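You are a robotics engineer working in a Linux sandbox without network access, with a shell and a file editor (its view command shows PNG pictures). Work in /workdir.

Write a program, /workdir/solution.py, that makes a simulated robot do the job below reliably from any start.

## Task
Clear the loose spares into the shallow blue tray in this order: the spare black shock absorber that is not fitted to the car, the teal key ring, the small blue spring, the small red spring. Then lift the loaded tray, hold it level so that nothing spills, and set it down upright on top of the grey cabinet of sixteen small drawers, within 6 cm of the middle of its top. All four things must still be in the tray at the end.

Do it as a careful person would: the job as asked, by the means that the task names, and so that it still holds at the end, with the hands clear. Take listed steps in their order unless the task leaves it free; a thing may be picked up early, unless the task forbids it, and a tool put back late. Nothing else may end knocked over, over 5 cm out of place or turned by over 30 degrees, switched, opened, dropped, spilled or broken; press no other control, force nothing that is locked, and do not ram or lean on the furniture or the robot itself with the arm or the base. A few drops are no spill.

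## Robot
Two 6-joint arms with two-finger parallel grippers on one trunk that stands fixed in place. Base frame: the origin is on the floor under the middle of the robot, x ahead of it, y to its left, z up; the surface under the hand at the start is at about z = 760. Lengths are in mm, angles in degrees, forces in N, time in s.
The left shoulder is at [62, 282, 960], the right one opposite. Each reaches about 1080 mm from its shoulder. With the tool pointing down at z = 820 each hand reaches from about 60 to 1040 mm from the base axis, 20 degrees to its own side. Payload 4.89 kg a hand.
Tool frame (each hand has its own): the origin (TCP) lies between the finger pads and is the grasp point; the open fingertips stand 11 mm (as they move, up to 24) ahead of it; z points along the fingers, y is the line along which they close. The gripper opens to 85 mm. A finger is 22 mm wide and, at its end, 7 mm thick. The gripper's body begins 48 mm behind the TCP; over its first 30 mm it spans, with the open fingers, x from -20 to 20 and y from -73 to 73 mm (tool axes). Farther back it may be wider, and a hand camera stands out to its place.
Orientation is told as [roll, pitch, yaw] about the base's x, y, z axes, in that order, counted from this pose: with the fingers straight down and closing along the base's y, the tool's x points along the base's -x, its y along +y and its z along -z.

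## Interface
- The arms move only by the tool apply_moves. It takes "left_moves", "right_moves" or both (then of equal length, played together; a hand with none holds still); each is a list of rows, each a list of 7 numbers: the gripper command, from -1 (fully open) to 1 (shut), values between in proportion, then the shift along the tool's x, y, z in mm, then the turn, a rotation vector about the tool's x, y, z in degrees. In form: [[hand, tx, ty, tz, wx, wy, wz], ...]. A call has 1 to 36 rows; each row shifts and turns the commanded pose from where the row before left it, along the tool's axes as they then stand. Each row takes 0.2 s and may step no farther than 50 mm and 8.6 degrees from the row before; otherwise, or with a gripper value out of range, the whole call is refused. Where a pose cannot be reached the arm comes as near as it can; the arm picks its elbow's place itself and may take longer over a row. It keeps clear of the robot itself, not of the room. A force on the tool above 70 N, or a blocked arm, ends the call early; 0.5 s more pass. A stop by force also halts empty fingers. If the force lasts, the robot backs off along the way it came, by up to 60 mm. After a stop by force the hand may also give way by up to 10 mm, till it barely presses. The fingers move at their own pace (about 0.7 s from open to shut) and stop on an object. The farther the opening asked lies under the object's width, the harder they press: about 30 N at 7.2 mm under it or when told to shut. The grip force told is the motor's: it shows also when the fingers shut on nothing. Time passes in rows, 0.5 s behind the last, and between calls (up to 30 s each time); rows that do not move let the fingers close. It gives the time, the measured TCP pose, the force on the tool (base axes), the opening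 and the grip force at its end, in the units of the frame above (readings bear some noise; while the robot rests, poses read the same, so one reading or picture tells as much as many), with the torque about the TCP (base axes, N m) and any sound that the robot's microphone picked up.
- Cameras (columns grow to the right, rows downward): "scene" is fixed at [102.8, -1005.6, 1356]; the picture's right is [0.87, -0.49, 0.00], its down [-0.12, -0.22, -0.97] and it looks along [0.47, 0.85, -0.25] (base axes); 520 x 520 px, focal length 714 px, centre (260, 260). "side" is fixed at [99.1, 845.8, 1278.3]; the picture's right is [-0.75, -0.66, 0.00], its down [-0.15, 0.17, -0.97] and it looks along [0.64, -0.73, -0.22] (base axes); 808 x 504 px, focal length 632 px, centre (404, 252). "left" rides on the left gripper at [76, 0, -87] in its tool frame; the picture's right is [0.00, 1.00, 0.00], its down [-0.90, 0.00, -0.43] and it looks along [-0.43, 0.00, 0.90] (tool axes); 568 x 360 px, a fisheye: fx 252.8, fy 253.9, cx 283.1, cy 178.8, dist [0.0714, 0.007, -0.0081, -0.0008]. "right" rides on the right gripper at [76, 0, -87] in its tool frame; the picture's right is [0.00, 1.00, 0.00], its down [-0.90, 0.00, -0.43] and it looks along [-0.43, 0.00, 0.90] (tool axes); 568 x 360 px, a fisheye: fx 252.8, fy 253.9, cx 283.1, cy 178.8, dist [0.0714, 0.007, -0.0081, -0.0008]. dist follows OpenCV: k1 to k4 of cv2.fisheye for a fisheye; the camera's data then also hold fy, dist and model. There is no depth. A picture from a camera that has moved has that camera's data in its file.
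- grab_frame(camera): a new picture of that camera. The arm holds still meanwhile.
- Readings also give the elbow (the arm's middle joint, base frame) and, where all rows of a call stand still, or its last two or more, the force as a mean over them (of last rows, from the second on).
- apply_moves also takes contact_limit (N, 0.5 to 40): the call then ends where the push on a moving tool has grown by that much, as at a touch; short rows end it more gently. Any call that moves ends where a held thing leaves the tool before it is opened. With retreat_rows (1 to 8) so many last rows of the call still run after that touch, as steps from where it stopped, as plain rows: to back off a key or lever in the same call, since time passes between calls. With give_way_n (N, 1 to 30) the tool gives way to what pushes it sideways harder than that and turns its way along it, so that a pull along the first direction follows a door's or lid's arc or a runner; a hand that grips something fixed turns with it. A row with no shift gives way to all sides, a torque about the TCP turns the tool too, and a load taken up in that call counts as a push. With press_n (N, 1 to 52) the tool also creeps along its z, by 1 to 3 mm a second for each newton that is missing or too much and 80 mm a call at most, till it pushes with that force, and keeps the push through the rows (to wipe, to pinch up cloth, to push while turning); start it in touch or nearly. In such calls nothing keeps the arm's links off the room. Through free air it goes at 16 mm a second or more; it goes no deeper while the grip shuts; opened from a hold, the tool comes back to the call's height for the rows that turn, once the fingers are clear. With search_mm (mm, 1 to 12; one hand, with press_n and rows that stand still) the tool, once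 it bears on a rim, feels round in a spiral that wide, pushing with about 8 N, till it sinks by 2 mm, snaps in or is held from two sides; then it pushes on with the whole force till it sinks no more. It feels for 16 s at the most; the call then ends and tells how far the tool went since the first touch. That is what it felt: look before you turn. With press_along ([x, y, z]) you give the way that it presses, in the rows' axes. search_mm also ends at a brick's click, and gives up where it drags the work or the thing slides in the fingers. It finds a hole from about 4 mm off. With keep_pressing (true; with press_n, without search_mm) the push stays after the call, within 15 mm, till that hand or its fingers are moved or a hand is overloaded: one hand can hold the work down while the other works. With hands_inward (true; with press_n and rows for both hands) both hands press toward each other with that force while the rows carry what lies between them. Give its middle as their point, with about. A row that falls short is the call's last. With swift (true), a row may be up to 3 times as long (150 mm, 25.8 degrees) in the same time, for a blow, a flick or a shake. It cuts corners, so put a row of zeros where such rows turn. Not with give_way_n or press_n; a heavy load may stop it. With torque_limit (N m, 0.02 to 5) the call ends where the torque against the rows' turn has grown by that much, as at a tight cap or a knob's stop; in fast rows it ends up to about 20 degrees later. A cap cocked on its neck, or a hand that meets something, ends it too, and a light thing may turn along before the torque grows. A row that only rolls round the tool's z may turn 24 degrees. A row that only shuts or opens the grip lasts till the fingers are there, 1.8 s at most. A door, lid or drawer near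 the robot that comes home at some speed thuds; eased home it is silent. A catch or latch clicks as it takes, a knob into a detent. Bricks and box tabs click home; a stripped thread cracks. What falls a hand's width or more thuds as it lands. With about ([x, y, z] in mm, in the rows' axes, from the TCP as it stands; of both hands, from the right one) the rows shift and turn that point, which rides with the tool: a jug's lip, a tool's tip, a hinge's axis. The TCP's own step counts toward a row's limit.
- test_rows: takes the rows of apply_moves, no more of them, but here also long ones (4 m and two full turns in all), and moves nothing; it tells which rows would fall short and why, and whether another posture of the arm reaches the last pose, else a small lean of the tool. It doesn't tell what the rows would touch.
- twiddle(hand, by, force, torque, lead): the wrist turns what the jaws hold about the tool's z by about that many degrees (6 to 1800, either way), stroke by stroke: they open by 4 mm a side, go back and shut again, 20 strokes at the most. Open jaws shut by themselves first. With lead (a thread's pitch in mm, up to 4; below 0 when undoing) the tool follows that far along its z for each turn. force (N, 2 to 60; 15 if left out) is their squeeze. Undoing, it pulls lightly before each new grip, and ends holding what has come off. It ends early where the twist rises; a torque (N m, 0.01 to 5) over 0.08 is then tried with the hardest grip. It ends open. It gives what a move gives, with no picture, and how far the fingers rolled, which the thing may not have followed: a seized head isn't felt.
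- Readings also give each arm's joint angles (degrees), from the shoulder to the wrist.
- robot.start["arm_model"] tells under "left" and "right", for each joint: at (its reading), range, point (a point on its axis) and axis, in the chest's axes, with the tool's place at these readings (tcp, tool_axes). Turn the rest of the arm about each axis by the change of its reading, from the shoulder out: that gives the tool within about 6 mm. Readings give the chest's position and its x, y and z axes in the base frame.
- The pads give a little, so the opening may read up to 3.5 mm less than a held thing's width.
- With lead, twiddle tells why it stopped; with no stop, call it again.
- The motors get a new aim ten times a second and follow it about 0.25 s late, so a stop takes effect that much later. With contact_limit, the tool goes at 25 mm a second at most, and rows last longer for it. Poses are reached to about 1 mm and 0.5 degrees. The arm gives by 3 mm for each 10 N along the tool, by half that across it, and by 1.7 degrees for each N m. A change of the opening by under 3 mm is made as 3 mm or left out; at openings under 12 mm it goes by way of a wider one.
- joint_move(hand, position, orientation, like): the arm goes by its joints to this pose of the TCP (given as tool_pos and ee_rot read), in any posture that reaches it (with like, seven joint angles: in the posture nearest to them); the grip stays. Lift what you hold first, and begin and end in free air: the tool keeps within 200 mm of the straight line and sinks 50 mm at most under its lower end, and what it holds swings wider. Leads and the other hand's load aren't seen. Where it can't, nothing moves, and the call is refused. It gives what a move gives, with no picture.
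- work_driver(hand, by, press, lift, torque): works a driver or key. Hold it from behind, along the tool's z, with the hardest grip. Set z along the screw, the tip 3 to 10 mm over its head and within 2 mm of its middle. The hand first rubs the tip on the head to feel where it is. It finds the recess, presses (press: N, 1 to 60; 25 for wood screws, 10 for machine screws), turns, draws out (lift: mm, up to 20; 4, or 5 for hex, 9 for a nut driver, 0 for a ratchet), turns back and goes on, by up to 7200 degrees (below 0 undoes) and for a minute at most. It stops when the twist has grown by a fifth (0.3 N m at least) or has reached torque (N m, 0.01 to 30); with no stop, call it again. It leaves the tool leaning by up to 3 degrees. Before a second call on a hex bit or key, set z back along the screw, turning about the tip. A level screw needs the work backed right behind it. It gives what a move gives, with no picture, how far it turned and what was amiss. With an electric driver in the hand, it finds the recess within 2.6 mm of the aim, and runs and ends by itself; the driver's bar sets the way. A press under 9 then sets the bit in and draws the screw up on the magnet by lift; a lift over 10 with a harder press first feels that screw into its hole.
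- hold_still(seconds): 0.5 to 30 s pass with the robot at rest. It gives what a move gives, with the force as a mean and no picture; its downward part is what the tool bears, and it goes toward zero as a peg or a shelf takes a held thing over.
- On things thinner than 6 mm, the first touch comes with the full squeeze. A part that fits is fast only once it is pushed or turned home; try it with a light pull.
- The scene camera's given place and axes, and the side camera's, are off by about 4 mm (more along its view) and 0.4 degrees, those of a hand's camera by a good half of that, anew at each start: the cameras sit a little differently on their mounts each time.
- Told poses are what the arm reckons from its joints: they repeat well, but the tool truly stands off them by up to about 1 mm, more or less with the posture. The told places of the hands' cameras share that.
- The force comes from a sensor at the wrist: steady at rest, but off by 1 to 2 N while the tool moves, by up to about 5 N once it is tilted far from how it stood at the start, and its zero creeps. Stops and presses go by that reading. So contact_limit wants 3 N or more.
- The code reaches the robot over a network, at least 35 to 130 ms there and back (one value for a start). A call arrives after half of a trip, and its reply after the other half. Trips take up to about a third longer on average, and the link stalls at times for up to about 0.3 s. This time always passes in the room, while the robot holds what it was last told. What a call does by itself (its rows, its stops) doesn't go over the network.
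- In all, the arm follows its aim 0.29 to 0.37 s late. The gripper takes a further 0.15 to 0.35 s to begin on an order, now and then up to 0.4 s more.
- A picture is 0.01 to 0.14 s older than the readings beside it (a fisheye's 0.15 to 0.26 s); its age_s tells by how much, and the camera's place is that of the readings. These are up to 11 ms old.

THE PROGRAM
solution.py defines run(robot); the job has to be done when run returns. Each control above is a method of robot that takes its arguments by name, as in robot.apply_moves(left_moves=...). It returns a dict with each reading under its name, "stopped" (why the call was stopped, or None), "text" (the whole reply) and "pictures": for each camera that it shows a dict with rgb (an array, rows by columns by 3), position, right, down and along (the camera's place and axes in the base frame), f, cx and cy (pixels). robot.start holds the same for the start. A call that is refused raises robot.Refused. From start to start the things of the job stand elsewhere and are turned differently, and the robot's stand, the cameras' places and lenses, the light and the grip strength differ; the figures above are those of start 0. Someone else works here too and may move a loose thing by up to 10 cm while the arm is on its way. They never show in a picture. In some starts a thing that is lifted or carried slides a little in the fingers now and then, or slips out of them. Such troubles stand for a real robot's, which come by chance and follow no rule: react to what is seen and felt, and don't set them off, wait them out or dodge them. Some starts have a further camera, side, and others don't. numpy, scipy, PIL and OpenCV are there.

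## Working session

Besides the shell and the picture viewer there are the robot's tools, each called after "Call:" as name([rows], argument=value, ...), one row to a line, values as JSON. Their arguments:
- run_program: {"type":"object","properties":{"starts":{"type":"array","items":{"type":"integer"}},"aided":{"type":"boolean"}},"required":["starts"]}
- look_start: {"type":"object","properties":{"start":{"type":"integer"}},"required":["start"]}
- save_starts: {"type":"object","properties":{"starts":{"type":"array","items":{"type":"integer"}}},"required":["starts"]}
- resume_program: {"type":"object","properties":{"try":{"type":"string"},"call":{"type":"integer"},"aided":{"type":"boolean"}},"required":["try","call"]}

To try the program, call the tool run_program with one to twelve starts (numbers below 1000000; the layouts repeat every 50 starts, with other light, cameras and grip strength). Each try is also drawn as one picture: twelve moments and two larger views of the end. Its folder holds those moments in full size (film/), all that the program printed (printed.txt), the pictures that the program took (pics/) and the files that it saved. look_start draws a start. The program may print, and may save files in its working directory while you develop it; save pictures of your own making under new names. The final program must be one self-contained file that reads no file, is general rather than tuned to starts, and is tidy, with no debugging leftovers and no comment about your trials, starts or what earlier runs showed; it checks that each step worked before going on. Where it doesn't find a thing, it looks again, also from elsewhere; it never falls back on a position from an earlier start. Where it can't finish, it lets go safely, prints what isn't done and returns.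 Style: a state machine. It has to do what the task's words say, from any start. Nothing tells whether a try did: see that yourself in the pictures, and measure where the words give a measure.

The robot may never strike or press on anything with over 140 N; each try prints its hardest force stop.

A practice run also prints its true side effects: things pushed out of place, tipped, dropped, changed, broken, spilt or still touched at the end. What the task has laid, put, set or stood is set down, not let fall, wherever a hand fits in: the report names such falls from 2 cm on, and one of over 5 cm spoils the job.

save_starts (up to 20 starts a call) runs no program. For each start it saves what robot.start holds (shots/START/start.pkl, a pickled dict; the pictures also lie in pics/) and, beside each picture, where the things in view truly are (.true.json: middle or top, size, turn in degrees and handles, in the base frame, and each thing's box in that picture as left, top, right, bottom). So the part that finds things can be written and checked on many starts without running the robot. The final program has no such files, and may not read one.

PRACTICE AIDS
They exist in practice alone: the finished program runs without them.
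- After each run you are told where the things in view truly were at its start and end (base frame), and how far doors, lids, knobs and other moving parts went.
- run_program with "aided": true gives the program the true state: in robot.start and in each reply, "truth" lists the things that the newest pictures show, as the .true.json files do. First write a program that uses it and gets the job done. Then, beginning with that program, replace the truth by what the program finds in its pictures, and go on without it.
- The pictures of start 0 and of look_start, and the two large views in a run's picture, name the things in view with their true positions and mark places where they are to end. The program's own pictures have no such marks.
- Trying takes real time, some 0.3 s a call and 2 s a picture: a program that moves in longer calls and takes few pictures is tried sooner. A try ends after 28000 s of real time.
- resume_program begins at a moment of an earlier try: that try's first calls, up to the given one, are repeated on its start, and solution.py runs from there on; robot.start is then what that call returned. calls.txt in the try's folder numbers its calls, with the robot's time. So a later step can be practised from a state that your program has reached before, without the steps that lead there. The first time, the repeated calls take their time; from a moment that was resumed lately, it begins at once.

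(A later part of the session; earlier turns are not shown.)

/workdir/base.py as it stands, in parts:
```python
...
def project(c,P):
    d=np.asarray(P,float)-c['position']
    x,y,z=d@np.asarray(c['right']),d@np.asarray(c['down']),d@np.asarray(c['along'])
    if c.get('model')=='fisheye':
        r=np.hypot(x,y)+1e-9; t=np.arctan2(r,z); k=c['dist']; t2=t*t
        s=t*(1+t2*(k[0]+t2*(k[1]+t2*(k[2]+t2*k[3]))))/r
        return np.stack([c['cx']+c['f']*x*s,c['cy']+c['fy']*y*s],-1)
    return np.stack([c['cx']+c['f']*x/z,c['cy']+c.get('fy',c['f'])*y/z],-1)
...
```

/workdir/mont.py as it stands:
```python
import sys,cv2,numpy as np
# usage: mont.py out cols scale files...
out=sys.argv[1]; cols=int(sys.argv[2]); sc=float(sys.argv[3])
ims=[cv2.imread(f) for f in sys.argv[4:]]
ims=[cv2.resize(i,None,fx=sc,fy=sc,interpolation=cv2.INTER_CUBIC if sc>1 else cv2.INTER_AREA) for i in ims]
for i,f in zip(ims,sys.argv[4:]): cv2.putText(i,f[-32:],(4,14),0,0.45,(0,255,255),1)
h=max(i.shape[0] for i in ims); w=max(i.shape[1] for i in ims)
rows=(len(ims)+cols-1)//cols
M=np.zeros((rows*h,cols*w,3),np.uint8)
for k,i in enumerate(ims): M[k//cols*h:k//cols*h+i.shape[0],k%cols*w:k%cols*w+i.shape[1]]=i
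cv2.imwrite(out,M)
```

Call:
run_program(starts=[1,3,8,10,11,13,16,19], aided=true)

```text
start 1: the program ran to its end; ended at 55 s after 46 calls; force stops 0; side effects: none; picture: runs/004_start1/film.png
truly, at the start (base frame, mm): shock absorber middle [884.0, -278.0, 781.0], turned -90.0 degrees; parts tray middle [833.0, 203.0, 770.0], turned 107.0 degrees; key ring middle [839.0, -111.0, 777.0], turned 91.0 degrees; shock spring middle [627.0, -280.0, 772.0], turned -141.0 degrees; shock spring middle [549.0, -254.0, 772.0], turned 40.0 degrees; small parts cabinet top top [985.0, 265.0, 1060.0], turned -90.0 degrees
truly, at the end (base frame, mm): shock absorber middle [884.0, -278.0, 781.0], turned -90.0 degrees; parts tray middle [833.0, 203.0, 770.0], turned 107.0 degrees; key ring middle [839.0, -111.0, 777.0], turned 91.0 degrees; shock spring middle [627.0, -280.0, 772.0], turned -141.0 degrees; shock spring middle [549.0, -254.0, 772.0], turned 40.0 degrees; small parts cabinet top top [985.0, 265.0, 1060.0], turned -90.0 degrees; wire spool middle [400.0, -350.0, 775.0], turned -90.0 degrees
truly, parts that move: upper wheel nuts drawer slides from 0 (shut) to 125 (open) mm: 0 at the start, 0 to 0 on the way, 0 at the end; drive pins drawer slides from 0 (shut) to 125 (open) mm: 0 at the start, 0 to 0 on the way, 0 at the end; upper washers drawer slides from 0 (shut) to 125 (open) mm: 0 at the start, 0 to 0 on the way, 0 at the end; upper screws drawer slides from 0 (shut) to 125 (open) mm: 0 at the start, 0 to 0 on the way, 0 at the end; lower wheel nuts drawer slides from 0 (shut) to 125 (open) mm: 0 at the start, 0 to 0 on the way, 0 at the end; shocks drawer slides from 0 (shut) to 125 (open) mm: 0 at the start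, 0 to 0 on the way, 0 at the end; lower washers drawer slides from 0 (shut) to 125 (open) mm: 0 at the start, 0 to 0 on the way, 0 at the end; lower screws drawer slides from 0 (shut) to 125 (open) mm: 0 at the start, 0 to 0 on the way, 0 at the end
r [380, -380, 1200] [380.5, -379.5, 1200.6] [380.7, -379.7, 1200.0] [0.0, 0.0, 0.0] None
l [380, 380, 1200] [379.4, 380.4, 1199.5] [379.7, 380.4, 1199.5] [0.0, 0.0, 0.0] None
l [500, 200, 1250] [499.9, 200.4, 1250.2] [499.9, 200.3, 1250.2] [0.1, -15.0, 0.2] None
l [700, 250, 1250] [700.8, 248.8, 1250.2] [700.8, 248.9, 1250.2] [-0.2, -14.9, -0.1] None
l [600, 380, 1000] [600.9, 380.1, 1000.5] [601.0, 380.2, 1000.5] [0.3, -0.1, -30.0] None
l [720, 230, 980] [719.4, 229.5, 979.4] [719.4, 229.4, 979.3] [-0.1, 0.0, -90.1] None
l [760, -40, 960] [760.2, -40.1, 960.4] [760.2, -40.0, 960.4] [-0.1, -15.1, -24.9] None
l [620, 20, 980] [619.9, 20.8, 980.5] [620.2, 20.7, 980.6] [0.0, 0.1, -90.1] None
l [450, 100, 1000] [449.9, 99.1, 999.8] [450.1, 99.0, 999.6] [-0.2, -0.1, 0.0] None
l [380, 380, 1200] [379.2, 380.3, 1200.7] [379.5, 380.3, 1201.0] [-0.1, 0.1, 0.0] None
r [430, -300, 1000] [429.0, -299.3, 999.7] [429.3, -299.6, 999.9] [0.0, 0.0, 0.0] None
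r [640, -400, 940] [640.9, -400.1, 939.8] [640.5, -400.0, 939.8] [0.1, -0.1, 45.0] None
r [790, -200, 930] [789.9, -199.5, 929.4] [789.8, -199.8, 929.5] [-0.2, -10.0, 9.9] None
r [740, -100, 960] [740.3, -100.4, 960.5] [739.8, -100.7, 960.1] [0.0, 0.0, 110.3] None
r [620, -200, 980] [619.2, -199.8, 980.0] [620.3, -199.8, 980.0] [0.0, 0.1, 89.8] None
r [380, -380, 1200] [379.0, -380.3, 1199.7] [379.3, -380.3, 1199.7] [0.1, 0.2, 0.1] None

start 3: the program ran to its end; ended at 56 s after 46 calls; force stops 0; side effects: none; picture: runs/004_start3/film.png
truly, at the start (base frame, mm): shock absorber middle [834.0, -278.0, 781.0], turned -90.0 degrees; parts tray middle [532.0, -8.0, 770.0], turned -31.0 degrees; key ring middle [963.0, -23.0, 777.0], turned 117.0 degrees; shock spring middle [618.0, -168.0, 772.0], turned 8.0 degrees; shock spring middle [542.0, -360.0, 772.0], turned -64.0 degrees; small parts cabinet top top [935.0, 265.0, 1060.0], turned -90.0 degrees
truly, at the end (base frame, mm): shock absorber middle [834.0, -278.0, 781.0], turned -90.0 degrees; parts tray middle [532.0, -8.0, 770.0], turned -31.0 degrees; key ring middle [963.0, -23.0, 777.0], turned 117.0 degrees; shock spring middle [618.0, -168.0, 772.0], turned 8.0 degrees; shock spring middle [542.0, -360.0, 772.0], turned -64.0 degrees; small parts cabinet top top [935.0, 265.0, 1060.0], turned -90.0 degrees; wire spool middle [350.0, -350.0, 775.0], turned -90.0 degrees
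truly, parts that move: upper wheel nuts drawer slides from 0 (shut) to 125 (open) mm: 0 at the start, 0 to 0 on the way, 0 at the end; drive pins drawer slides from 0 (shut) to 125 (open) mm: 0 at the start, 0 to 0 on the way, 0 at the end; upper washers drawer slides from 0 (shut) to 125 (open) mm: 0 at the start, 0 to 0 on the way, 0 at the end; upper screws drawer slides from 0 (shut) to 125 (open) mm: 0 at the start, 0 to 0 on the way, 0 at the end; lower wheel nuts drawer slides from 0 (shut) to 125 (open) mm: 0 at the start, 0 to 0 on the way, 0 at the end; shocks drawer slides from 0 (shut) to 125 (open) mm: 0 at the start, 0 to 0 on the way, 0 at the end; lower washers drawer slides from 0 (shut) to 125 (open) mm: 0 at the start, 0 to 0 on the way, 0 at the end; lower screws drawer slides from 0 (shut) to 125 (open) mm: 0 at the start, 0 to 0 on the way, 0 at the end
r [380, -380, 1200] [379.4, -379.7, 1200.3] [379.7, -379.7, 1200.1] [0.0, 0.0, 0.0] None
l [380, 380, 1200] [379.4, 379.7, 1200.6] [379.5, 380.5, 1200.4] [0.0, 0.0, 0.0] None
l [500, 200, 1250] [500.2, 199.1, 1249.5] [500.1, 199.5, 1249.5] [0.0, -14.9, 0.2] None
l [700, 250, 1250] [700.5, 249.6, 1250.6] [700.5, 249.6, 1250.7] [0.0, -15.0, -0.3] None
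l [600, 380, 1000] [600.2, 379.4, 1000.3] [600.3, 379.4, 1000.2] [-0.2, -0.2, -30.0] None
l [720, 230, 980] [719.9, 229.9, 979.3] [719.9, 230.2, 979.4] [-0.1, 0.4, -89.9] None
l [760, -40, 960] [760.1, -38.7, 960.6] [760.5, -38.3, 960.4] [0.0, -15.0, -25.0] None
l [620, 20, 980] [620.1, 18.5, 979.5] [620.1, 18.4, 979.5] [0.2, -0.2, -90.2] None
l [450, 100, 1000] [449.5, 99.5, 1000.9] [449.5, 99.4, 1000.7] [0.1, 0.0, -0.1] None
l [380, 380, 1200] [379.6, 380.1, 1199.6] [379.8, 380.2, 1199.5] [0.1, 0.2, 0.3] None
r [430, -300, 1000] [429.9, -300.1, 999.6] [430.1, -300.3, 999.8] [0.0, 0.0, 0.0] None
r [640, -400, 940] [640.9, -399.8, 939.6] [640.7, -399.8, 939.5] [0.0, -0.2, 45.0] None
r [790, -200, 930] [789.9, -200.9, 929.5] [789.9, -200.9, 929.5] [-0.1, -10.0, 10.0] None
r [740, -100, 960] [739.8, -100.3, 960.1] [740.0, -100.6, 960.1] [0.1, -0.1, 109.9] None
r [620, -200, 980] [620.6, -198.3, 979.8] [620.6, -198.3, 979.8] [0.1, 0.1, 89.9] None
r [380, -380, 1200] [380.8, -379.9, 1200.2] [380.7, -379.7, 1200.3] [0.0, 0.0, 0.3] None

start 8: the program ran to its end; ended at 56 s after 46 calls; force stops 0; side effects: none; picture: runs/004_start8/film.png
truly, at the start (base frame, mm): shock absorber middle [834.0, -328.0, 781.0], turned -90.0 degrees; parts tray middle [520.0, -45.0, 770.0], turned -157.0 degrees; key ring middle [817.0, -34.0, 777.0], turned -132.0 degrees; shock spring middle [682.0, -89.0, 772.0], turned 153.0 degrees; shock spring middle [623.0, -304.0, 772.0], turned -35.0 degrees; small parts cabinet top top [935.0, 215.0, 1060.0], turned -90.0 degrees
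truly, at the end (base frame, mm): shock absorber middle [834.0, -328.0, 781.0], turned -90.0 degrees; parts tray middle [520.0, -45.0, 770.0], turned -157.0 degrees; key ring middle [817.0, -34.0, 777.0], turned -132.0 degrees; shock spring middle [682.0, -89.0, 772.0], turned 153.0 degrees; shock spring middle [623.0, -304.0, 772.0], turned -35.0 degrees; small parts cabinet top top [935.0, 215.0, 1060.0], turned -90.0 degrees; wire spool middle [350.0, -400.0, 775.0], turned -90.0 degrees
truly, parts that move: drive pins drawer slides from 0 (shut) to 125 (open) mm: 0 at the start, 0 to 0 on the way, 0 at the end; upper wheel nuts drawer slides from 0 (shut) to 125 (open) mm: 0 at the start, 0 to 0 on the way, 0 at the end; upper screws drawer slides from 0 (shut) to 125 (open) mm: 0 at the start, 0 to 0 on the way, 0 at the end; upper washers drawer slides from 0 (shut) to 125 (open) mm: 0 at the start, 0 to 0 on the way, 0 at the end; shocks drawer slides from 0 (shut) to 125 (open) mm: 0 at the start, 0 to 0 on the way, 0 at the end; lower wheel nuts drawer slides from 0 (shut) to 125 (open) mm: 0 at the start, 0 to 0 on the way, 0 at the end; lower screws drawer slides from 0 (shut) to 125 (open) mm: 0 at the start, 0 to 0 on the way, 0 at the end; lower washers drawer slides from 0 (shut) to 125 (open) mm: 0 at the start, 0 to 0 on the way, 0 at the end
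r [380, -380, 1200] [379.3, -379.8, 1200.2] [379.6, -379.9, 1200.1] [0.0, 0.0, 0.0] None
l [380, 380, 1200] [380.0, 380.2, 1200.2] [379.9, 380.0, 1200.2] [0.0, 0.0, 0.0] None
l [500, 200, 1250] [500.1, 199.8, 1249.9] [499.9, 200.1, 1249.9] [-0.2, -14.8, 0.2] None
l [700, 250, 1250] [700.4, 249.3, 1250.5] [700.1, 249.4, 1250.5] [0.2, -15.1, -0.3] None
l [600, 380, 1000] [600.2, 379.8, 1000.9] [600.3, 379.8, 1000.6] [-0.1, -0.1, -30.0] None
l [720, 230, 980] [719.9, 230.0, 979.6] [719.9, 230.3, 979.6] [-0.2, 0.1, -89.8] None
l [760, -40, 960] [760.3, -40.5, 960.0] [760.3, -40.2, 960.0] [0.1, -15.1, -25.1] None
l [620, 20, 980] [619.4, 20.6, 979.6] [619.4, 20.3, 979.4] [0.3, 0.2, -90.1] None
l [450, 100, 1000] [449.7, 100.3, 1001.1] [449.5, 100.4, 1001.0] [-0.2, 0.4, 0.2] None
l [380, 380, 1200] [380.1, 379.2, 1199.7] [380.3, 379.3, 1199.7] [0.0, -0.1, 0.0] None
r [430, -300, 1000] [429.7, -299.3, 999.9] [429.9, -299.4, 1000.1] [0.0, 0.0, 0.0] None
r [640, -400, 940] [640.6, -400.5, 939.7] [640.1, -400.3, 939.9] [-0.2, 0.0, 44.9] None
r [790, -200, 930] [789.8, -199.7, 929.8] [789.6, -200.0, 929.8] [0.0, -9.9, 10.2] None
r [740, -100, 960] [739.9, -99.8, 960.8] [739.9, -99.8, 961.0] [0.0, 0.1, 109.9] None
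r [620, -200, 980] [619.9, -200.8, 979.2] [620.2, -200.3, 979.3] [0.1, -0.3, 90.1] None
r [380, -380, 1200] [379.7, -379.4, 1199.3] [379.9, -379.3, 1199.6] [-0.1, 0.1, 0.0] None

start 10: the program ran to its end; ended at 53 s after 46 calls; force stops 0; side effects: none; picture: runs/004_start10/film.png
truly, at the start (base frame, mm): shock absorber middle [834.0, -228.0, 781.0], turned -90.0 degrees; parts tray middle [640.0, 79.0, 770.0], turned 90.0 degrees; key ring middle [966.0, 31.0, 777.0], turned 178.0 degrees; shock spring middle [704.0, -47.0, 772.0], turned 17.0 degrees; shock spring middle [613.0, -56.0, 772.0], turned -141.0 degrees; small parts cabinet top top [935.0, 315.0, 1060.0], turned -90.0 degrees
truly, at the end (base frame, mm): shock absorber middle [834.0, -228.0, 781.0], turned -90.0 degrees; parts tray middle [640.0, 79.0, 770.0], turned 90.0 degrees; key ring middle [966.0, 31.0, 777.0], turned 178.0 degrees; shock spring middle [704.0, -47.0, 772.0], turned 17.0 degrees; shock spring middle [613.0, -56.0, 772.0], turned -141.0 degrees; small parts cabinet top top [935.0, 315.0, 1060.0], turned -90.0 degrees; wire spool middle [350.0, -300.0, 775.0], turned -90.0 degrees
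truly, parts that move: upper wheel nuts drawer slides from 0 (shut) to 125 (open) mm: 0 at the start, 0 to 0 on the way, 0 at the end; upper washers drawer slides from 0 (shut) to 125 (open) mm: 0 at the start, 0 to 0 on the way, 0 at the end; drive pins drawer slides from 0 (shut) to 125 (open) mm: 0 at the start, 0 to 0 on the way, 0 at the end; lower wheel nuts drawer slides from 0 (shut) to 125 (open) mm: 0 at the start, 0 to 0 on the way, 0 at the end; upper screws drawer slides from 0 (shut) to 125 (open) mm: 0 at the start, 0 to 0 on the way, 0 at the end; lower washers drawer slides from 0 (shut) to 125 (open) mm: 0 at the start, 0 to 0 on the way, 0 at the end; shocks drawer slides from 0 (shut) to 125 (open) mm: 0 at the start, 0 to 0 on the way, 0 at the end; lower screws drawer slides from 0 (shut) to 125 (open) mm: 0 at the start, 0 to 0 on the way, 0 at the end
r [380, -380, 1200] [378.9, -379.4, 1200.6] [379.3, -379.5, 1200.5] [0.2, 0.0, 0.1] None
l [380, 380, 1200] [380.2, 379.9, 1199.7] [380.4, 379.8, 1199.6] [0.0, 0.0, 0.0] None
l [500, 200, 1250] [500.2, 199.2, 1250.2] [500.1, 199.7, 1250.2] [0.0, -15.1, -0.2] None
l [700, 250, 1250] [699.7, 251.0, 1250.2] [699.6, 251.3, 1250.0] [0.0, -14.8, 0.3] None
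l [600, 380, 1000] [600.4, 379.5, 1000.7] [600.5, 379.4, 1000.7] [0.1, 0.0, -30.0] None
l [720, 230, 980] [720.6, 229.6, 979.8] [720.5, 229.9, 979.9] [0.4, -0.1, -90.2] None
l [760, -40, 960] [761.1, -39.8, 960.5] [760.4, -39.9, 959.5] [-0.3, -14.8, -24.9] None
l [620, 20, 980] [619.2, 20.2, 980.2] [619.4, 19.9, 980.3] [0.1, 0.3, -90.0] None
l [450, 100, 1000] [450.2, 100.3, 999.7] [450.3, 100.2, 999.6] [-0.3, 0.0, -0.1] None
l [380, 380, 1200] [379.6, 379.0, 1200.5] [379.8, 379.0, 1200.4] [0.2, 0.1, 0.3] None
r [430, -300, 1000] [429.5, -300.9, 999.2] [429.7, -301.0, 999.4] [-0.2, 0.0, 0.0] None
r [640, -400, 940] [640.1, -400.4, 939.7] [640.1, -400.5, 939.7] [0.0, 0.0, 44.9] None
r [790, -200, 930] [790.6, -199.7, 930.2] [790.5, -200.0, 930.2] [0.0, -10.1, 10.0] None
r [740, -100, 960] [739.9, -99.9, 959.6] [740.0, -100.1, 960.0] [0.4, -0.1, 109.9] None
r [620, -200, 980] [619.7, -200.3, 979.5] [620.0, -199.8, 979.5] [-0.4, 0.0, 90.1] None
r [380, -380, 1200] [379.9, -379.4, 1201.4] [380.0, -379.4, 1201.4] [0.1, 0.4, 0.0] None

start 11: the program ran to its end; ended at 56 s after 46 calls; force stops 0; side effects: none; picture: runs/004_start11/film.png
truly, at the start (base frame, mm): shock absorber middle [834.0, -278.0, 781.0], turned -90.0 degrees; parts tray middle [633.0, -171.0, 770.0], turned -130.0 degrees; key ring middle [799.0, -100.0, 777.0], turned 24.0 degrees; shock spring middle [614.0, -77.0, 772.0], turned 158.0 degrees; shock spring middle [556.0, -78.0, 772.0], turned 142.0 degrees; small parts cabinet top top [935.0, 265.0, 1060.0], turned -90.0 degrees
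truly, at the end (base frame, mm): shock absorber middle [834.0, -278.0, 781.0], turned -90.0 degrees; parts tray middle [633.0, -171.0, 770.0], turned -130.0 degrees; key ring middle [799.0, -100.0, 777.0], turned 24.0 degrees; shock spring middle [614.0, -77.0, 772.0], turned 158.0 degrees; shock spring middle [556.0, -78.0, 772.0], turned 142.0 degrees; small parts cabinet top top [935.0, 265.0, 1060.0], turned -90.0 degrees; wire spool middle [350.0, -350.0, 775.0], turned -90.0 degrees
truly, parts that move: upper wheel nuts drawer slides from 0 (shut) to 125 (open) mm: 0 at the start, 0 to 0 on the way, 0 at the end; drive pins drawer slides from 0 (shut) to 125 (open) mm: 0 at the start, 0 to 0 on the way, 0 at the end; upper washers drawer slides from 0 (shut) to 125 (open) mm: 0 at the start, 0 to 0 on the way, 0 at the end; upper screws drawer slides from 0 (shut) to 125 (open) mm: 0 at the start, 0 to 0 on the way, 0 at the end; lower wheel nuts drawer slides from 0 (shut) to 125 (open) mm: 0 at the start, 0 to 0 on the way, 0 at the end; shocks drawer slides from 0 (shut) to 125 (open) mm: 0 at the start, 0 to 0 on the way, 0 at the end; lower washers drawer slides from 0 (shut) to 125 (open) mm: 0 at the start, 0 to 0 on the way, 0 at the end; lower screws drawer slides from 0 (shut) to 125 (open) mm: 0 at the start, 0 to 0 on the way, 0 at the end
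r [380, -380, 1200] [379.1, -379.5, 1200.2] [379.5, -379.5, 1200.1] [0.0, 0.0, 0.0] None
l [380, 380, 1200] [379.8, 380.3, 1199.7] [380.2, 380.2, 1199.8] [0.0, -0.1, -0.1] None
l [500, 200, 1250] [499.3, 199.9, 1250.4] [500.1, 200.2, 1249.8] [-0.2, -14.9, 0.2] None
l [700, 250, 1250] [699.7, 250.6, 1250.4] [700.1, 250.8, 1249.9] [-0.2, -14.9, 0.2] None
l [600, 380, 1000] [600.5, 380.7, 1000.9] [600.7, 380.8, 1000.8] [0.3, 0.0, -30.0] None
l [720, 230, 980] [719.0, 229.4, 979.6] [719.3, 229.6, 979.3] [-0.3, 0.2, -90.1] None
l [760, -40, 960] [759.5, -40.3, 960.8] [759.6, -39.8, 961.1] [-0.1, -15.2, -25.1] None
l [620, 20, 980] [620.0, 20.1, 979.2] [620.6, 20.2, 979.3] [-0.1, 0.1, -90.1] None
l [450, 100, 1000] [448.9, 99.4, 1000.1] [449.1, 99.4, 999.9] [-0.1, -0.2, -0.2] None
l [380, 380, 1200] [378.9, 379.0, 1200.2] [378.7, 379.0, 1200.2] [0.0, -0.1, 0.3] None
r [430, -300, 1000] [429.1, -300.1, 999.8] [429.4, -300.2, 1000.0] [0.0, 0.0, 0.0] None
r [640, -400, 940] [640.4, -400.4, 939.9] [640.0, -400.2, 939.8] [0.0, -0.2, 44.9] None
r [790, -200, 930] [790.1, -199.8, 929.4] [790.0, -199.8, 929.4] [0.1, -9.9, 10.1] None
r [740, -100, 960] [740.4, -99.7, 959.5] [740.5, -99.8, 959.5] [-0.1, 0.1, 109.8] None
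r [620, -200, 980] [620.2, -200.2, 980.5] [620.3, -200.1, 980.4] [0.1, 0.1, 90.3] None
r [380, -380, 1200] [380.6, -379.2, 1200.5] [380.6, -379.1, 1200.6] [0.0, 0.2, -0.1] None

start 13: the program ran to its end; ended at 55 s after 46 calls; force stops 0; side effects: none; picture: runs/004_start13/film.png
truly, at the start (base frame, mm): shock absorber middle [884.0, -328.0, 781.0], turned -90.0 degrees; parts tray middle [852.0, 87.0, 770.0], turned 106.0 degrees; key ring middle [891.0, -93.0, 777.0], turned -143.0 degrees; shock spring middle [553.0, -11.0, 772.0], turned -158.0 degrees; shock spring middle [622.0, -102.0, 772.0], turned 132.0 degrees; small parts cabinet top top [985.0, 215.0, 1060.0], turned -90.0 degrees
truly, at the end (base frame, mm): shock absorber middle [884.0, -328.0, 781.0], turned -90.0 degrees; parts tray middle [852.0, 87.0, 770.0], turned 106.0 degrees; key ring middle [891.0, -93.0, 777.0], turned -143.0 degrees; shock spring middle [553.0, -11.0, 772.0], turned -158.0 degrees; shock spring middle [622.0, -102.0, 772.0], turned 132.0 degrees; small parts cabinet top top [985.0, 215.0, 1060.0], turned -90.0 degrees; wire spool middle [400.0, -400.0, 775.0], turned -90.0 degrees
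truly, parts that move: drive pins drawer slides from 0 (shut) to 125 (open) mm: 0 at the start, 0 to 0 on the way, 0 at the end; upper wheel nuts drawer slides from 0 (shut) to 125 (open) mm: 0 at the start, 0 to 0 on the way, 0 at the end; upper screws drawer slides from 0 (shut) to 125 (open) mm: 0 at the start, 0 to 0 on the way, 0 at the end; upper washers drawer slides from 0 (shut) to 125 (open) mm: 0 at the start, 0 to 0 on the way, 0 at the end; shocks drawer slides from 0 (shut) to 125 (open) mm: 0 at the start, 0 to 0 on the way, 0 at the end; lower wheel nuts drawer slides from 0 (shut) to 125 (open) mm: 0 at the start, 0 to 0 on the way, 0 at the end; lower screws drawer slides from 0 (shut) to 125 (open) mm: 0 at the start, 0 to 0 on the way, 0 at the end; upper pinions drawer slides from 0 (shut) to 125 (open) mm: 0 at the start, 0 to 0 on the way, 0 at the end
r [380, -380, 1200] [379.3, -379.9, 1200.4] [379.7, -380.0, 1200.4] [0.0, 0.0, -0.1] None
l [380, 380, 1200] [380.0, 379.5, 1200.0] [380.1, 379.7, 1199.7] [0.0, 0.0, 0.0] None
l [500, 200, 1250] [499.9, 200.2, 1250.1] [499.9, 200.1, 1250.1] [-0.2, -14.9, 0.2] None
l [700, 250, 1250] [699.7, 250.0, 1250.9] [699.5, 249.9, 1250.6] [0.3, -15.1, -0.4] None
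l [600, 380, 1000] [600.0, 378.9, 1000.6] [600.6, 379.2, 1000.0] [-0.3, -0.1, -30.0] None
l [720, 230, 980] [720.1, 229.6, 978.9] [720.0, 229.8, 979.0] [0.0, 0.2, -89.8] None
l [760, -40, 960] [759.5, -40.3, 959.9] [759.5, -39.8, 960.1] [0.1, -14.9, -25.2] None
l [620, 20, 980] [620.1, 19.7, 980.3] [620.3, 19.6, 980.3] [-0.2, -0.2, -90.0] None
l [450, 100, 1000] [449.5, 99.6, 998.6] [449.6, 99.6, 998.6] [0.0, -0.4, 0.3] None
l [380, 380, 1200] [381.3, 380.6, 1199.9] [381.2, 380.3, 1200.9] [0.1, 0.0, -0.3] None
r [430, -300, 1000] [429.0, -299.3, 1000.2] [429.4, -299.6, 1000.3] [0.0, 0.0, -0.1] None
r [640, -400, 940] [640.6, -399.8, 939.2] [640.4, -399.9, 939.6] [0.0, -0.1, 45.1] None
r [790, -200, 930] [789.9, -200.1, 929.5] [789.8, -200.1, 929.5] [-0.1, -9.8, 10.1] None
r [740, -100, 960] [739.4, -99.9, 959.3] [739.5, -100.2, 959.5] [-0.2, 0.0, 110.0] None
r [620, -200, 980] [621.1, -198.4, 981.0] [621.1, -198.5, 980.9] [0.2, 0.1, 90.0] None
r [380, -380, 1200] [378.8, -379.7, 1199.2] [378.9, -379.7, 1199.3] [-0.1, -0.3, 0.1] None

start 16: the program ran to its end; ended at 55 s after 46 calls; force stops 0; side effects: none; picture: runs/004_start16/film.png
truly, at the start (base frame, mm): shock absorber middle [884.0, -328.0, 781.0], turned -90.0 degrees; parts tray middle [694.0, -42.0, 770.0], turned 180.0 degrees; key ring middle [847.0, -237.0, 777.0], turned -101.0 degrees; shock spring middle [824.0, 52.0, 772.0], turned 18.0 degrees; shock spring middle [604.0, -384.0, 772.0], turned -73.0 degrees; small parts cabinet top top [985.0, 215.0, 1060.0], turned -90.0 degrees
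truly, at the end (base frame, mm): shock absorber middle [884.0, -328.0, 781.0], turned -90.0 degrees; parts tray middle [694.0, -42.0, 770.0], turned 180.0 degrees; key ring middle [847.0, -237.0, 777.0], turned -101.0 degrees; shock spring middle [824.0, 52.0, 772.0], turned 18.0 degrees; shock spring middle [604.0, -384.0, 772.0], turned -73.0 degrees; small parts cabinet top top [985.0, 215.0, 1060.0], turned -90.0 degrees; wire spool middle [400.0, -400.0, 775.0], turned -90.0 degrees
truly, parts that move: drive pins drawer slides from 0 (shut) to 125 (open) mm: 0 at the start, 0 to 0 on the way, 0 at the end; upper wheel nuts drawer slides from 0 (shut) to 125 (open) mm: 0 at the start, 0 to 0 on the way, 0 at the end; upper screws drawer slides from 0 (shut) to 125 (open) mm: 0 at the start, 0 to 0 on the way, 0 at the end; upper washers drawer slides from 0 (shut) to 125 (open) mm: 0 at the start, 0 to 0 on the way, 0 at the end; shocks drawer slides from 0 (shut) to 125 (open) mm: 0 at the start, 0 to 0 on the way, 0 at the end; lower wheel nuts drawer slides from 0 (shut) to 125 (open) mm: 0 at the start, 0 to 0 on the way, 0 at the end; lower screws drawer slides from 0 (shut) to 125 (open) mm: 0 at the start, 0 to 0 on the way, 0 at the end; upper pinions drawer slides from 0 (shut) to 125 (open) mm: 0 at the start, 0 to 0 on the way, 0 at the end
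r [380, -380, 1200] [379.6, -379.7, 1200.6] [379.7, -379.7, 1200.4] [0.0, 0.0, 0.0] None
l [380, 380, 1200] [379.6, 379.9, 1200.3] [379.6, 379.8, 1200.5] [0.0, -0.2, 0.1] None
l [500, 200, 1250] [500.5, 199.5, 1249.4] [500.5, 199.8, 1249.5] [-0.2, -14.7, 0.0] None
l [700, 250, 1250] [699.4, 250.4, 1250.2] [699.2, 250.4, 1250.4] [0.3, -15.2, 0.0] None
l [600, 380, 1000] [600.7, 379.9, 1000.3] [600.6, 379.9, 1000.3] [-0.2, 0.1, -29.9] None
l [720, 230, 980] [719.5, 229.3, 980.1] [719.2, 229.3, 980.1] [0.4, 0.1, -90.0] None
l [760, -40, 960] [758.7, -40.0, 960.0] [758.7, -39.7, 960.1] [-0.1, -14.9, -25.1] None
l [620, 20, 980] [620.9, 20.2, 980.9] [621.1, 20.1, 980.8] [-0.2, 0.0, -90.1] None
l [450, 100, 1000] [449.4, 100.4, 999.6] [449.5, 100.3, 999.6] [0.0, -0.3, -0.1] None
l [380, 380, 1200] [380.0, 379.6, 1200.1] [380.1, 379.7, 1200.0] [0.1, 0.1, -0.1] None
r [430, -300, 1000] [429.4, -300.4, 999.6] [429.5, -300.4, 999.8] [0.0, 0.0, 0.0] None
r [640, -400, 940] [640.6, -400.3, 939.9] [640.5, -400.1, 939.9] [0.0, 0.0, 44.9] None
r [790, -200, 930] [789.7, -199.3, 929.3] [789.6, -199.4, 929.6] [0.0, -9.8, 10.1] None
r [740, -100, 960] [739.8, -99.7, 959.7] [739.9, -99.8, 959.9] [0.0, 0.0, 109.9] None
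r [620, -200, 980] [620.4, -201.1, 979.6] [620.7, -200.6, 979.5] [0.0, 0.0, 90.0] None
r [380, -380, 1200] [378.6, -379.6, 1199.8] [379.0, -379.7, 1199.7] [0.2, 0.0, 0.3] None

start 19: the program ran to its end; ended at 55 s after 46 calls; force stops 0; side effects: none; picture: runs/004_start19/film.png
truly, at the start (base frame, mm): shock absorber middle [834.0, -228.0, 781.0], turned -90.0 degrees; parts tray middle [776.0, 253.0, 770.0], turned 175.0 degrees; key ring middle [797.0, 17.0, 777.0], turned 148.0 degrees; shock spring middle [556.0, -45.0, 772.0], turned -50.0 degrees; shock spring middle [545.0, -238.0, 772.0], turned 25.0 degrees; small parts cabinet top top [935.0, 315.0, 1060.0], turned -90.0 degrees
truly, at the end (base frame, mm): shock absorber middle [834.0, -228.0, 781.0], turned -90.0 degrees; parts tray middle [776.0, 253.0, 770.0], turned 175.0 degrees; key ring middle [797.0, 17.0, 777.0], turned 148.0 degrees; shock spring middle [556.0, -45.0, 772.0], turned -50.0 degrees; shock spring middle [545.0, -238.0, 772.0], turned 25.0 degrees; small parts cabinet top top [935.0, 315.0, 1060.0], turned -90.0 degrees; wire spool middle [350.0, -300.0, 775.0], turned -90.0 degrees
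truly, parts that move: upper wheel nuts drawer slides from 0 (shut) to 125 (open) mm: 0 at the start, 0 to 0 on the way, 0 at the end; upper washers drawer slides from 0 (shut) to 125 (open) mm: 0 at the start, 0 to 0 on the way, 0 at the end; drive pins drawer slides from 0 (shut) to 125 (open) mm: 0 at the start, 0 to 0 on the way, 0 at the end; lower wheel nuts drawer slides from 0 (shut) to 125 (open) mm: 0 at the start, 0 to 0 on the way, 0 at the end; upper screws drawer slides from 0 (shut) to 125 (open) mm: 0 at the start, 0 to 0 on the way, 0 at the end; lower washers drawer slides from 0 (shut) to 125 (open) mm: 0 at the start, 0 to 0 on the way, 0 at the end; shocks drawer slides from 0 (shut) to 125 (open) mm: 0 at the start, 0 to 0 on the way, 0 at the end; lower screws drawer slides from 0 (shut) to 125 (open) mm: 0 at the start, 0 to 0 on the way, 0 at the end
r [380, -380, 1200] [380.1, -379.6, 1200.1] [380.2, -379.7, 1200.1] [0.0, 0.0, 0.0] None
l [380, 380, 1200] [380.2, 380.2, 1200.3] [379.8, 380.0, 1199.8] [0.0, 0.0, 0.0] None
l [500, 200, 1250] [500.2, 199.5, 1250.5] [500.1, 199.7, 1250.4] [0.1, -15.0, 0.2] None
l [700, 250, 1250] [700.3, 249.6, 1249.7] [700.0, 249.5, 1249.8] [0.0, -15.2, -0.3] None
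l [600, 380, 1000] [599.5, 379.7, 1000.2] [599.4, 379.5, 1000.1] [0.0, 0.2, -29.9] None
l [720, 230, 980] [719.8, 230.0, 980.0] [719.7, 230.1, 980.0] [0.0, -0.4, -90.0] None
l [760, -40, 960] [759.7, -39.9, 958.8] [759.7, -39.6, 959.1] [0.1, -14.9, -25.3] None
l [620, 20, 980] [620.1, 19.9, 980.0] [620.2, 19.7, 979.9] [0.1, 0.3, -89.6] None
l [450, 100, 1000] [450.4, 100.3, 1000.8] [450.4, 100.5, 1000.6] [-0.1, 0.2, -0.3] None
l [380, 380, 1200] [378.1, 378.8, 1199.7] [378.5, 379.7, 1199.8] [-0.1, -0.2, 0.2] None
r [430, -300, 1000] [429.8, -300.5, 1000.0] [429.8, -300.5, 1000.0] [0.0, 0.0, 0.0] None
r [640, -400, 940] [640.6, -400.2, 940.2] [640.5, -400.1, 940.2] [-0.1, -0.2, 45.0] None
r [790, -200, 930] [789.8, -199.8, 929.1] [789.8, -199.8, 929.0] [-0.1, -10.0, 10.0] None
r [740, -100, 960] [739.8, -100.6, 960.7] [739.9, -100.8, 960.9] [0.4, -0.3, 110.1] None
r [620, -200, 980] [620.0, -199.6, 979.4] [620.2, -199.4, 979.3] [-0.1, -0.1, 90.0] None
r [380, -380, 1200] [378.4, -378.2, 1199.8] [378.6, -378.4, 1199.8] [0.0, 0.0, -0.2] None
```

```bash
cd /workdir; python3 mont.py v/a.png 3 1 $(ls runs/004_start10/pics/*.png | grep -v 000_ | tail -12)
```

```text
(no output)
```

View /workdir/v/a.png

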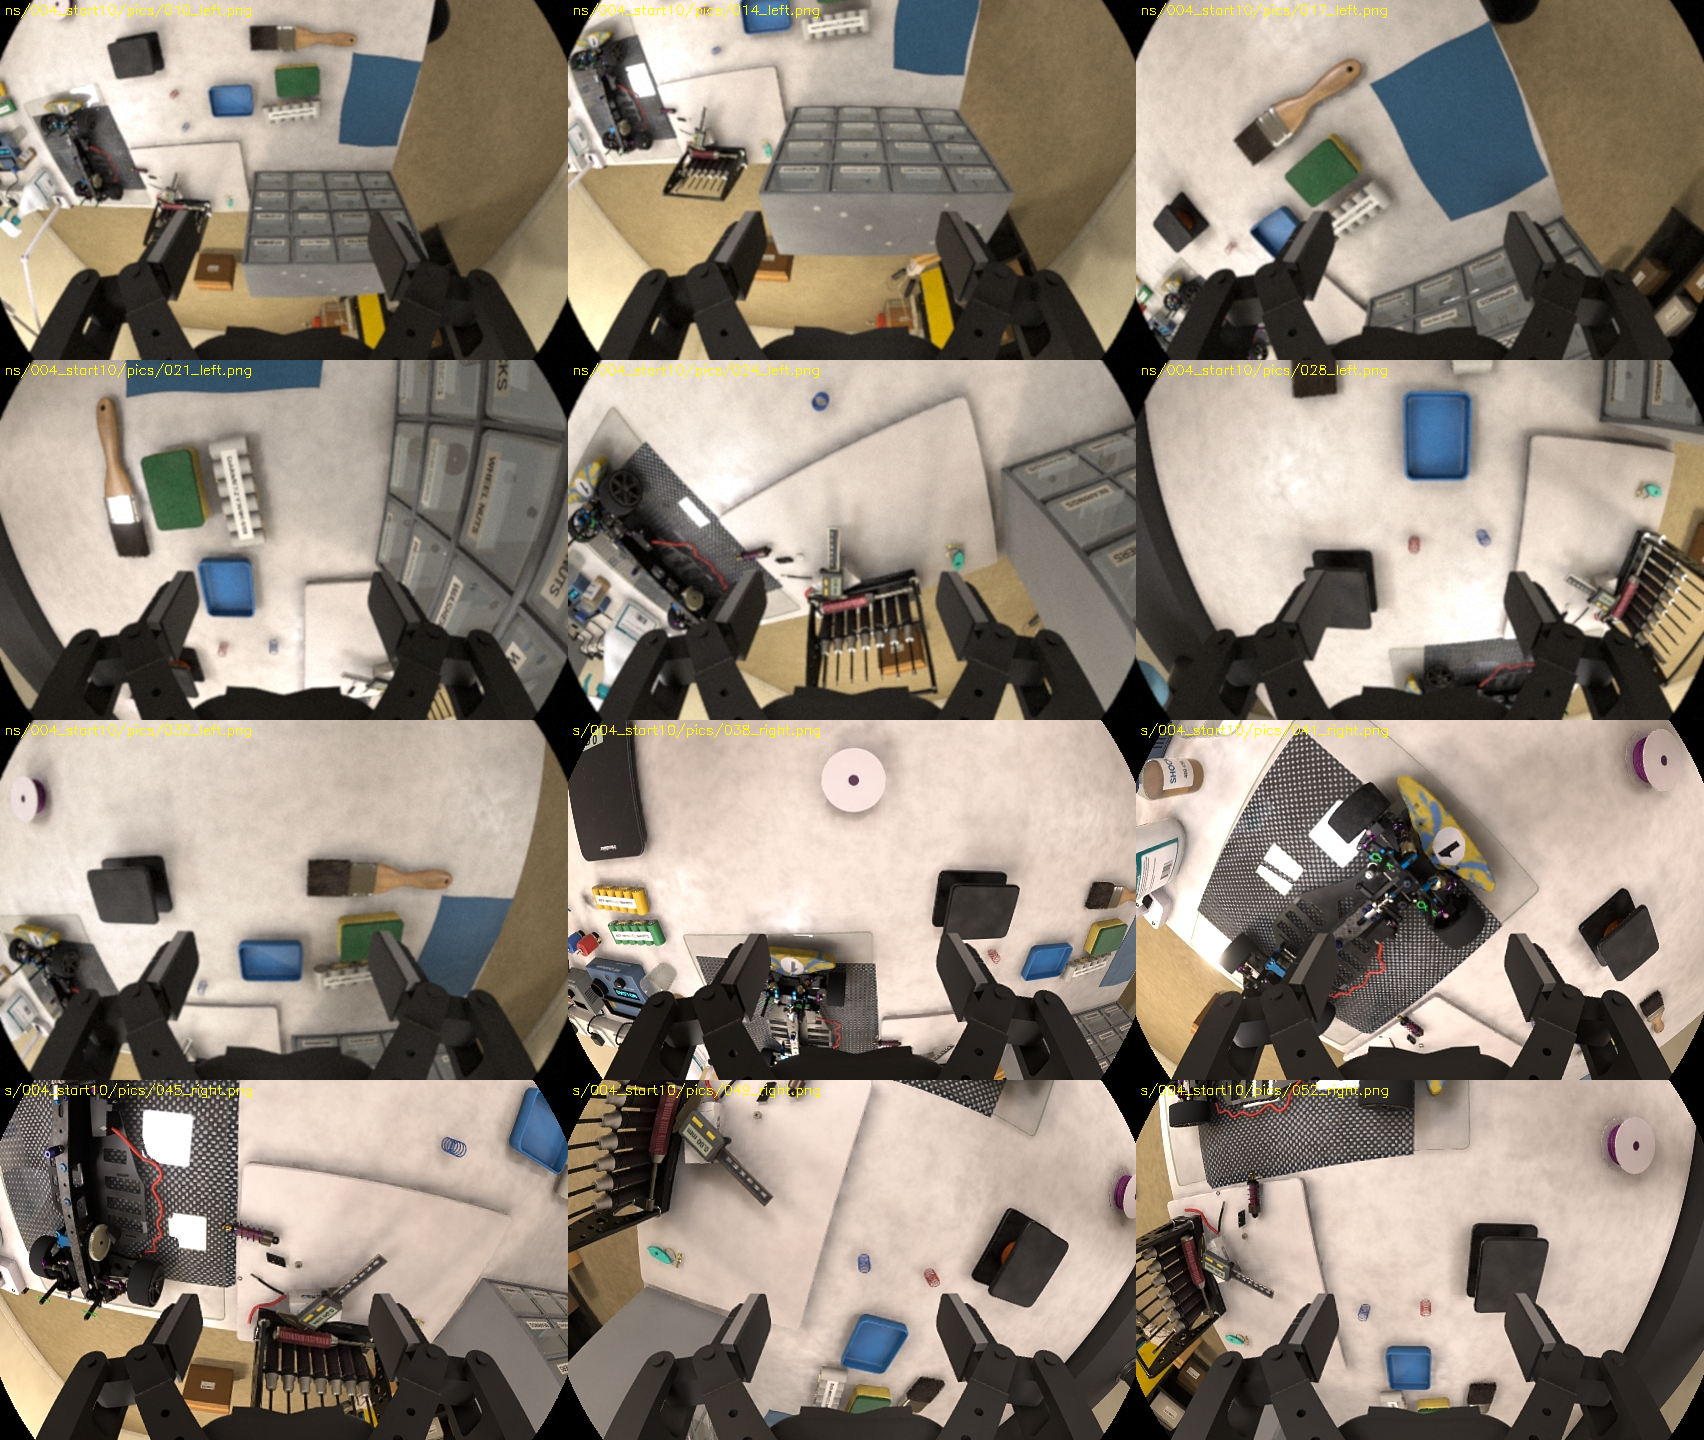

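```bash
cd /workdir; cat > m3.py <<'E'
from base import *
import glob
np.set_printoptions(precision=2,suppress=True,linewidth=200)
def white(c):
    X,Y=np.meshgrid(np.arange(300,1000,12.),np.arange(-400,400,12.))
    P=np.stack([X.ravel(),Y.ravel(),np.full(X.size,760.)],1)
    uv=project(c,P).round().astype(int)
    ok=(uv[:,0]>60)&(uv[:,0]<508)&(uv[:,1]>=0)&(uv[:,1]<330)
    px=c['rgb'][uv[ok,1],uv[ok,0]].astype(float)
    g=px.mean(1); return np.median(px[g>=np.percentile(g,60)],0)
for d in sorted(glob.glob('runs/004_*')):
    L=pickle.load(open(d+'/log.pkl','rb'))
    T={}
    for e in L:
        for t in e[4]: T[t['name']]=t
    cab=np.array(T['small parts cabinet top']['top'])
    off=cab-[985,315,1060]
    D={e[0]:e[2] for e in L}
    print(d,'whites',[tuple(int(v) for v in white(D[k])) for k in('L1','L3','L4','L6','R0','R2','R4')])
    def col(k,P):
        c=D[k];u,v=project(c,np.array(P,float)).round().astype(int)
        if not(1<u<566 and 1<v<358): return '-'
        x=c['rgb'][v-1:v+2,u-1:u+2].reshape(-1,3).mean(0)/white(c)
        return '%.2f %.2f %.2f'%(x[1],np.log(x[0]/x[1]),np.log(x[2]/x[1]))
    print('   top',col('L1',cab),'| front',col('L1',cab+[-74,40,-90]),'| side',col('L4',cab+[0,-194,-230]),'| floor',col('L1',[1000,700,760]),col('L1',[1200,0,760]),'| cloth',col('L2',off+[720,420,760]),'| tray',col('L0',T['parts tray']['centre']),col('R4',T['parts tray']['centre']),'| key',col('L4',T['key ring']['centre']),'| sponge',col('L3',off+[640,230,790]),'| shock',col('R2',T['shock absorber']['centre']))
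E
python3 m3.py
```

```text
runs/004_start1 whites [(212, 193, 173), (223, 204, 180), (221, 202, 180), (214, 195, 172), (204, 189, 171), (208, 193, 173), (200, 186, 167)]
   top 0.55 -0.03 -0.02 | front 0.45 -0.06 0.00 | side 0.56 0.01 -0.02 | floor 0.42 0.11 -0.33 0.51 -0.04 -0.01 | cloth 0.37 -0.47 0.30 | tray 0.38 -0.76 0.47 0.41 -0.65 0.45 | key 0.96 -0.70 -0.05 | sponge 0.41 -0.57 -0.41 | shock 0.32 0.32 0.22
runs/004_start10 whites [(241, 228, 214), (235, 221, 207), (230, 217, 203), (225, 211, 198), (241, 220, 206), (223, 202, 188), (225, 205, 191)]
   top 0.52 -0.01 -0.01 | front 0.41 -0.03 0.02 | side 0.58 -0.01 -0.01 | floor 0.46 0.12 -0.28 0.70 -0.02 -0.00 | cloth 0.39 -0.49 0.30 | tray 0.54 -0.51 0.40 0.57 -0.63 0.43 | key 0.72 -0.87 -0.11 | sponge 0.43 -0.57 -0.40 | shock 0.32 0.39 0.24
runs/004_start11 whites [(185, 169, 154), (189, 172, 158), (197, 180, 165), (207, 189, 173), (195, 183, 169), (189, 177, 164), (180, 168, 155)]
   top 0.58 -0.04 0.01 | front 0.41 -0.04 0.05 | side 0.63 -0.01 -0.01 | floor 0.44 0.10 -0.29 0.70 -0.03 -0.01 | cloth 0.38 -0.53 0.29 | tray 0.59 -0.43 0.39 0.57 -0.74 0.48 | key 0.71 -0.76 -0.09 | sponge 0.44 -0.57 -0.42 | shock 0.40 0.35 0.16
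runs/004_start13 whites [(210, 198, 182), (224, 211, 192), (217, 205, 189), (228, 217, 197), (221, 208, 192), (196, 183, 169), (189, 177, 162)]
   top 0.60 -0.02 -0.01 | front 0.50 -0.05 -0.01 | side 0.33 -0.01 -0.06 | floor 0.41 0.12 -0.31 0.43 -0.02 -0.04 | cloth 0.39 -0.44 0.28 | tray 0.39 -0.78 0.47 0.21 0.01 0.01 | key 0.94 -0.69 -0.07 | sponge 0.42 -0.58 -0.39 | shock 0.38 0.26 0.13
runs/004_start16 whites [(198, 192, 188), (194, 188, 184), (202, 196, 191), (183, 178, 174), (189, 177, 169), (173, 160, 152), (172, 160, 153)]
   top 0.60 -0.05 0.02 | front 0.48 -0.06 0.03 | side 0.39 -0.02 0.00 | floor 0.43 0.09 -0.28 0.32 -0.05 0.01 | cloth 0.40 -0.47 0.30 | tray 0.55 -0.44 0.37 0.56 -0.70 0.46 | key 0.97 -0.76 -0.05 | sponge 0.43 -0.58 -0.37 | shock 0.14 0.55 0.34
runs/004_start19 whites [(209, 197, 187), (228, 214, 203), (224, 211, 201), (229, 215, 204), (199, 192, 183), (199, 191, 181), (183, 176, 167)]
   top 0.49 -0.02 -0.01 | front 0.47 -0.05 0.02 | side 0.55 -0.02 -0.00 | floor 0.43 0.10 -0.30 0.67 -0.03 -0.01 | cloth 0.38 -0.51 0.29 | tray 0.39 -0.76 0.47 0.41 -0.69 0.46 | key 0.91 -1.05 -0.08 | sponge 0.43 -0.57 -0.39 | shock 0.30 0.41 0.23
runs/004_start3 whites [(241, 206, 183), (229, 195, 172), (241, 205, 183), (228, 194, 170), (216, 208, 196), (207, 199, 187), (235, 226, 212)]
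   top 0.53 -0.01 -0.01 | front 0.48 -0.04 0.01 | side 0.56 -0.00 -0.02 | floor 0.42 0.13 -0.31 0.66 -0.01 -0.02 | cloth 0.40 -0.47 0.30 | tray 0.56 -0.52 0.40 0.57 -0.66 0.44 | key 0.50 -0.57 -0.12 | sponge 0.42 -0.53 -0.41 | shock 0.41 0.37 0.16
runs/004_start8 whites [(204, 198, 190), (190, 185, 177), (208, 202, 193), (197, 193, 185), (168, 177, 179), (178, 187, 188), (169, 178, 180)]
   top 0.60 -0.05 0.01 | front 0.49 -0.07 0.02 | side 0.50 -0.00 -0.01 | floor 0.47 0.09 -0.27 0.67 -0.05 0.00 | cloth 0.43 -0.48 0.30 | tray 0.52 -0.62 0.44 0.58 -0.60 0.44 | key 0.94 -0.92 -0.07 | sponge 0.43 -0.55 -0.35 | shock 0.28 0.41 0.21
```

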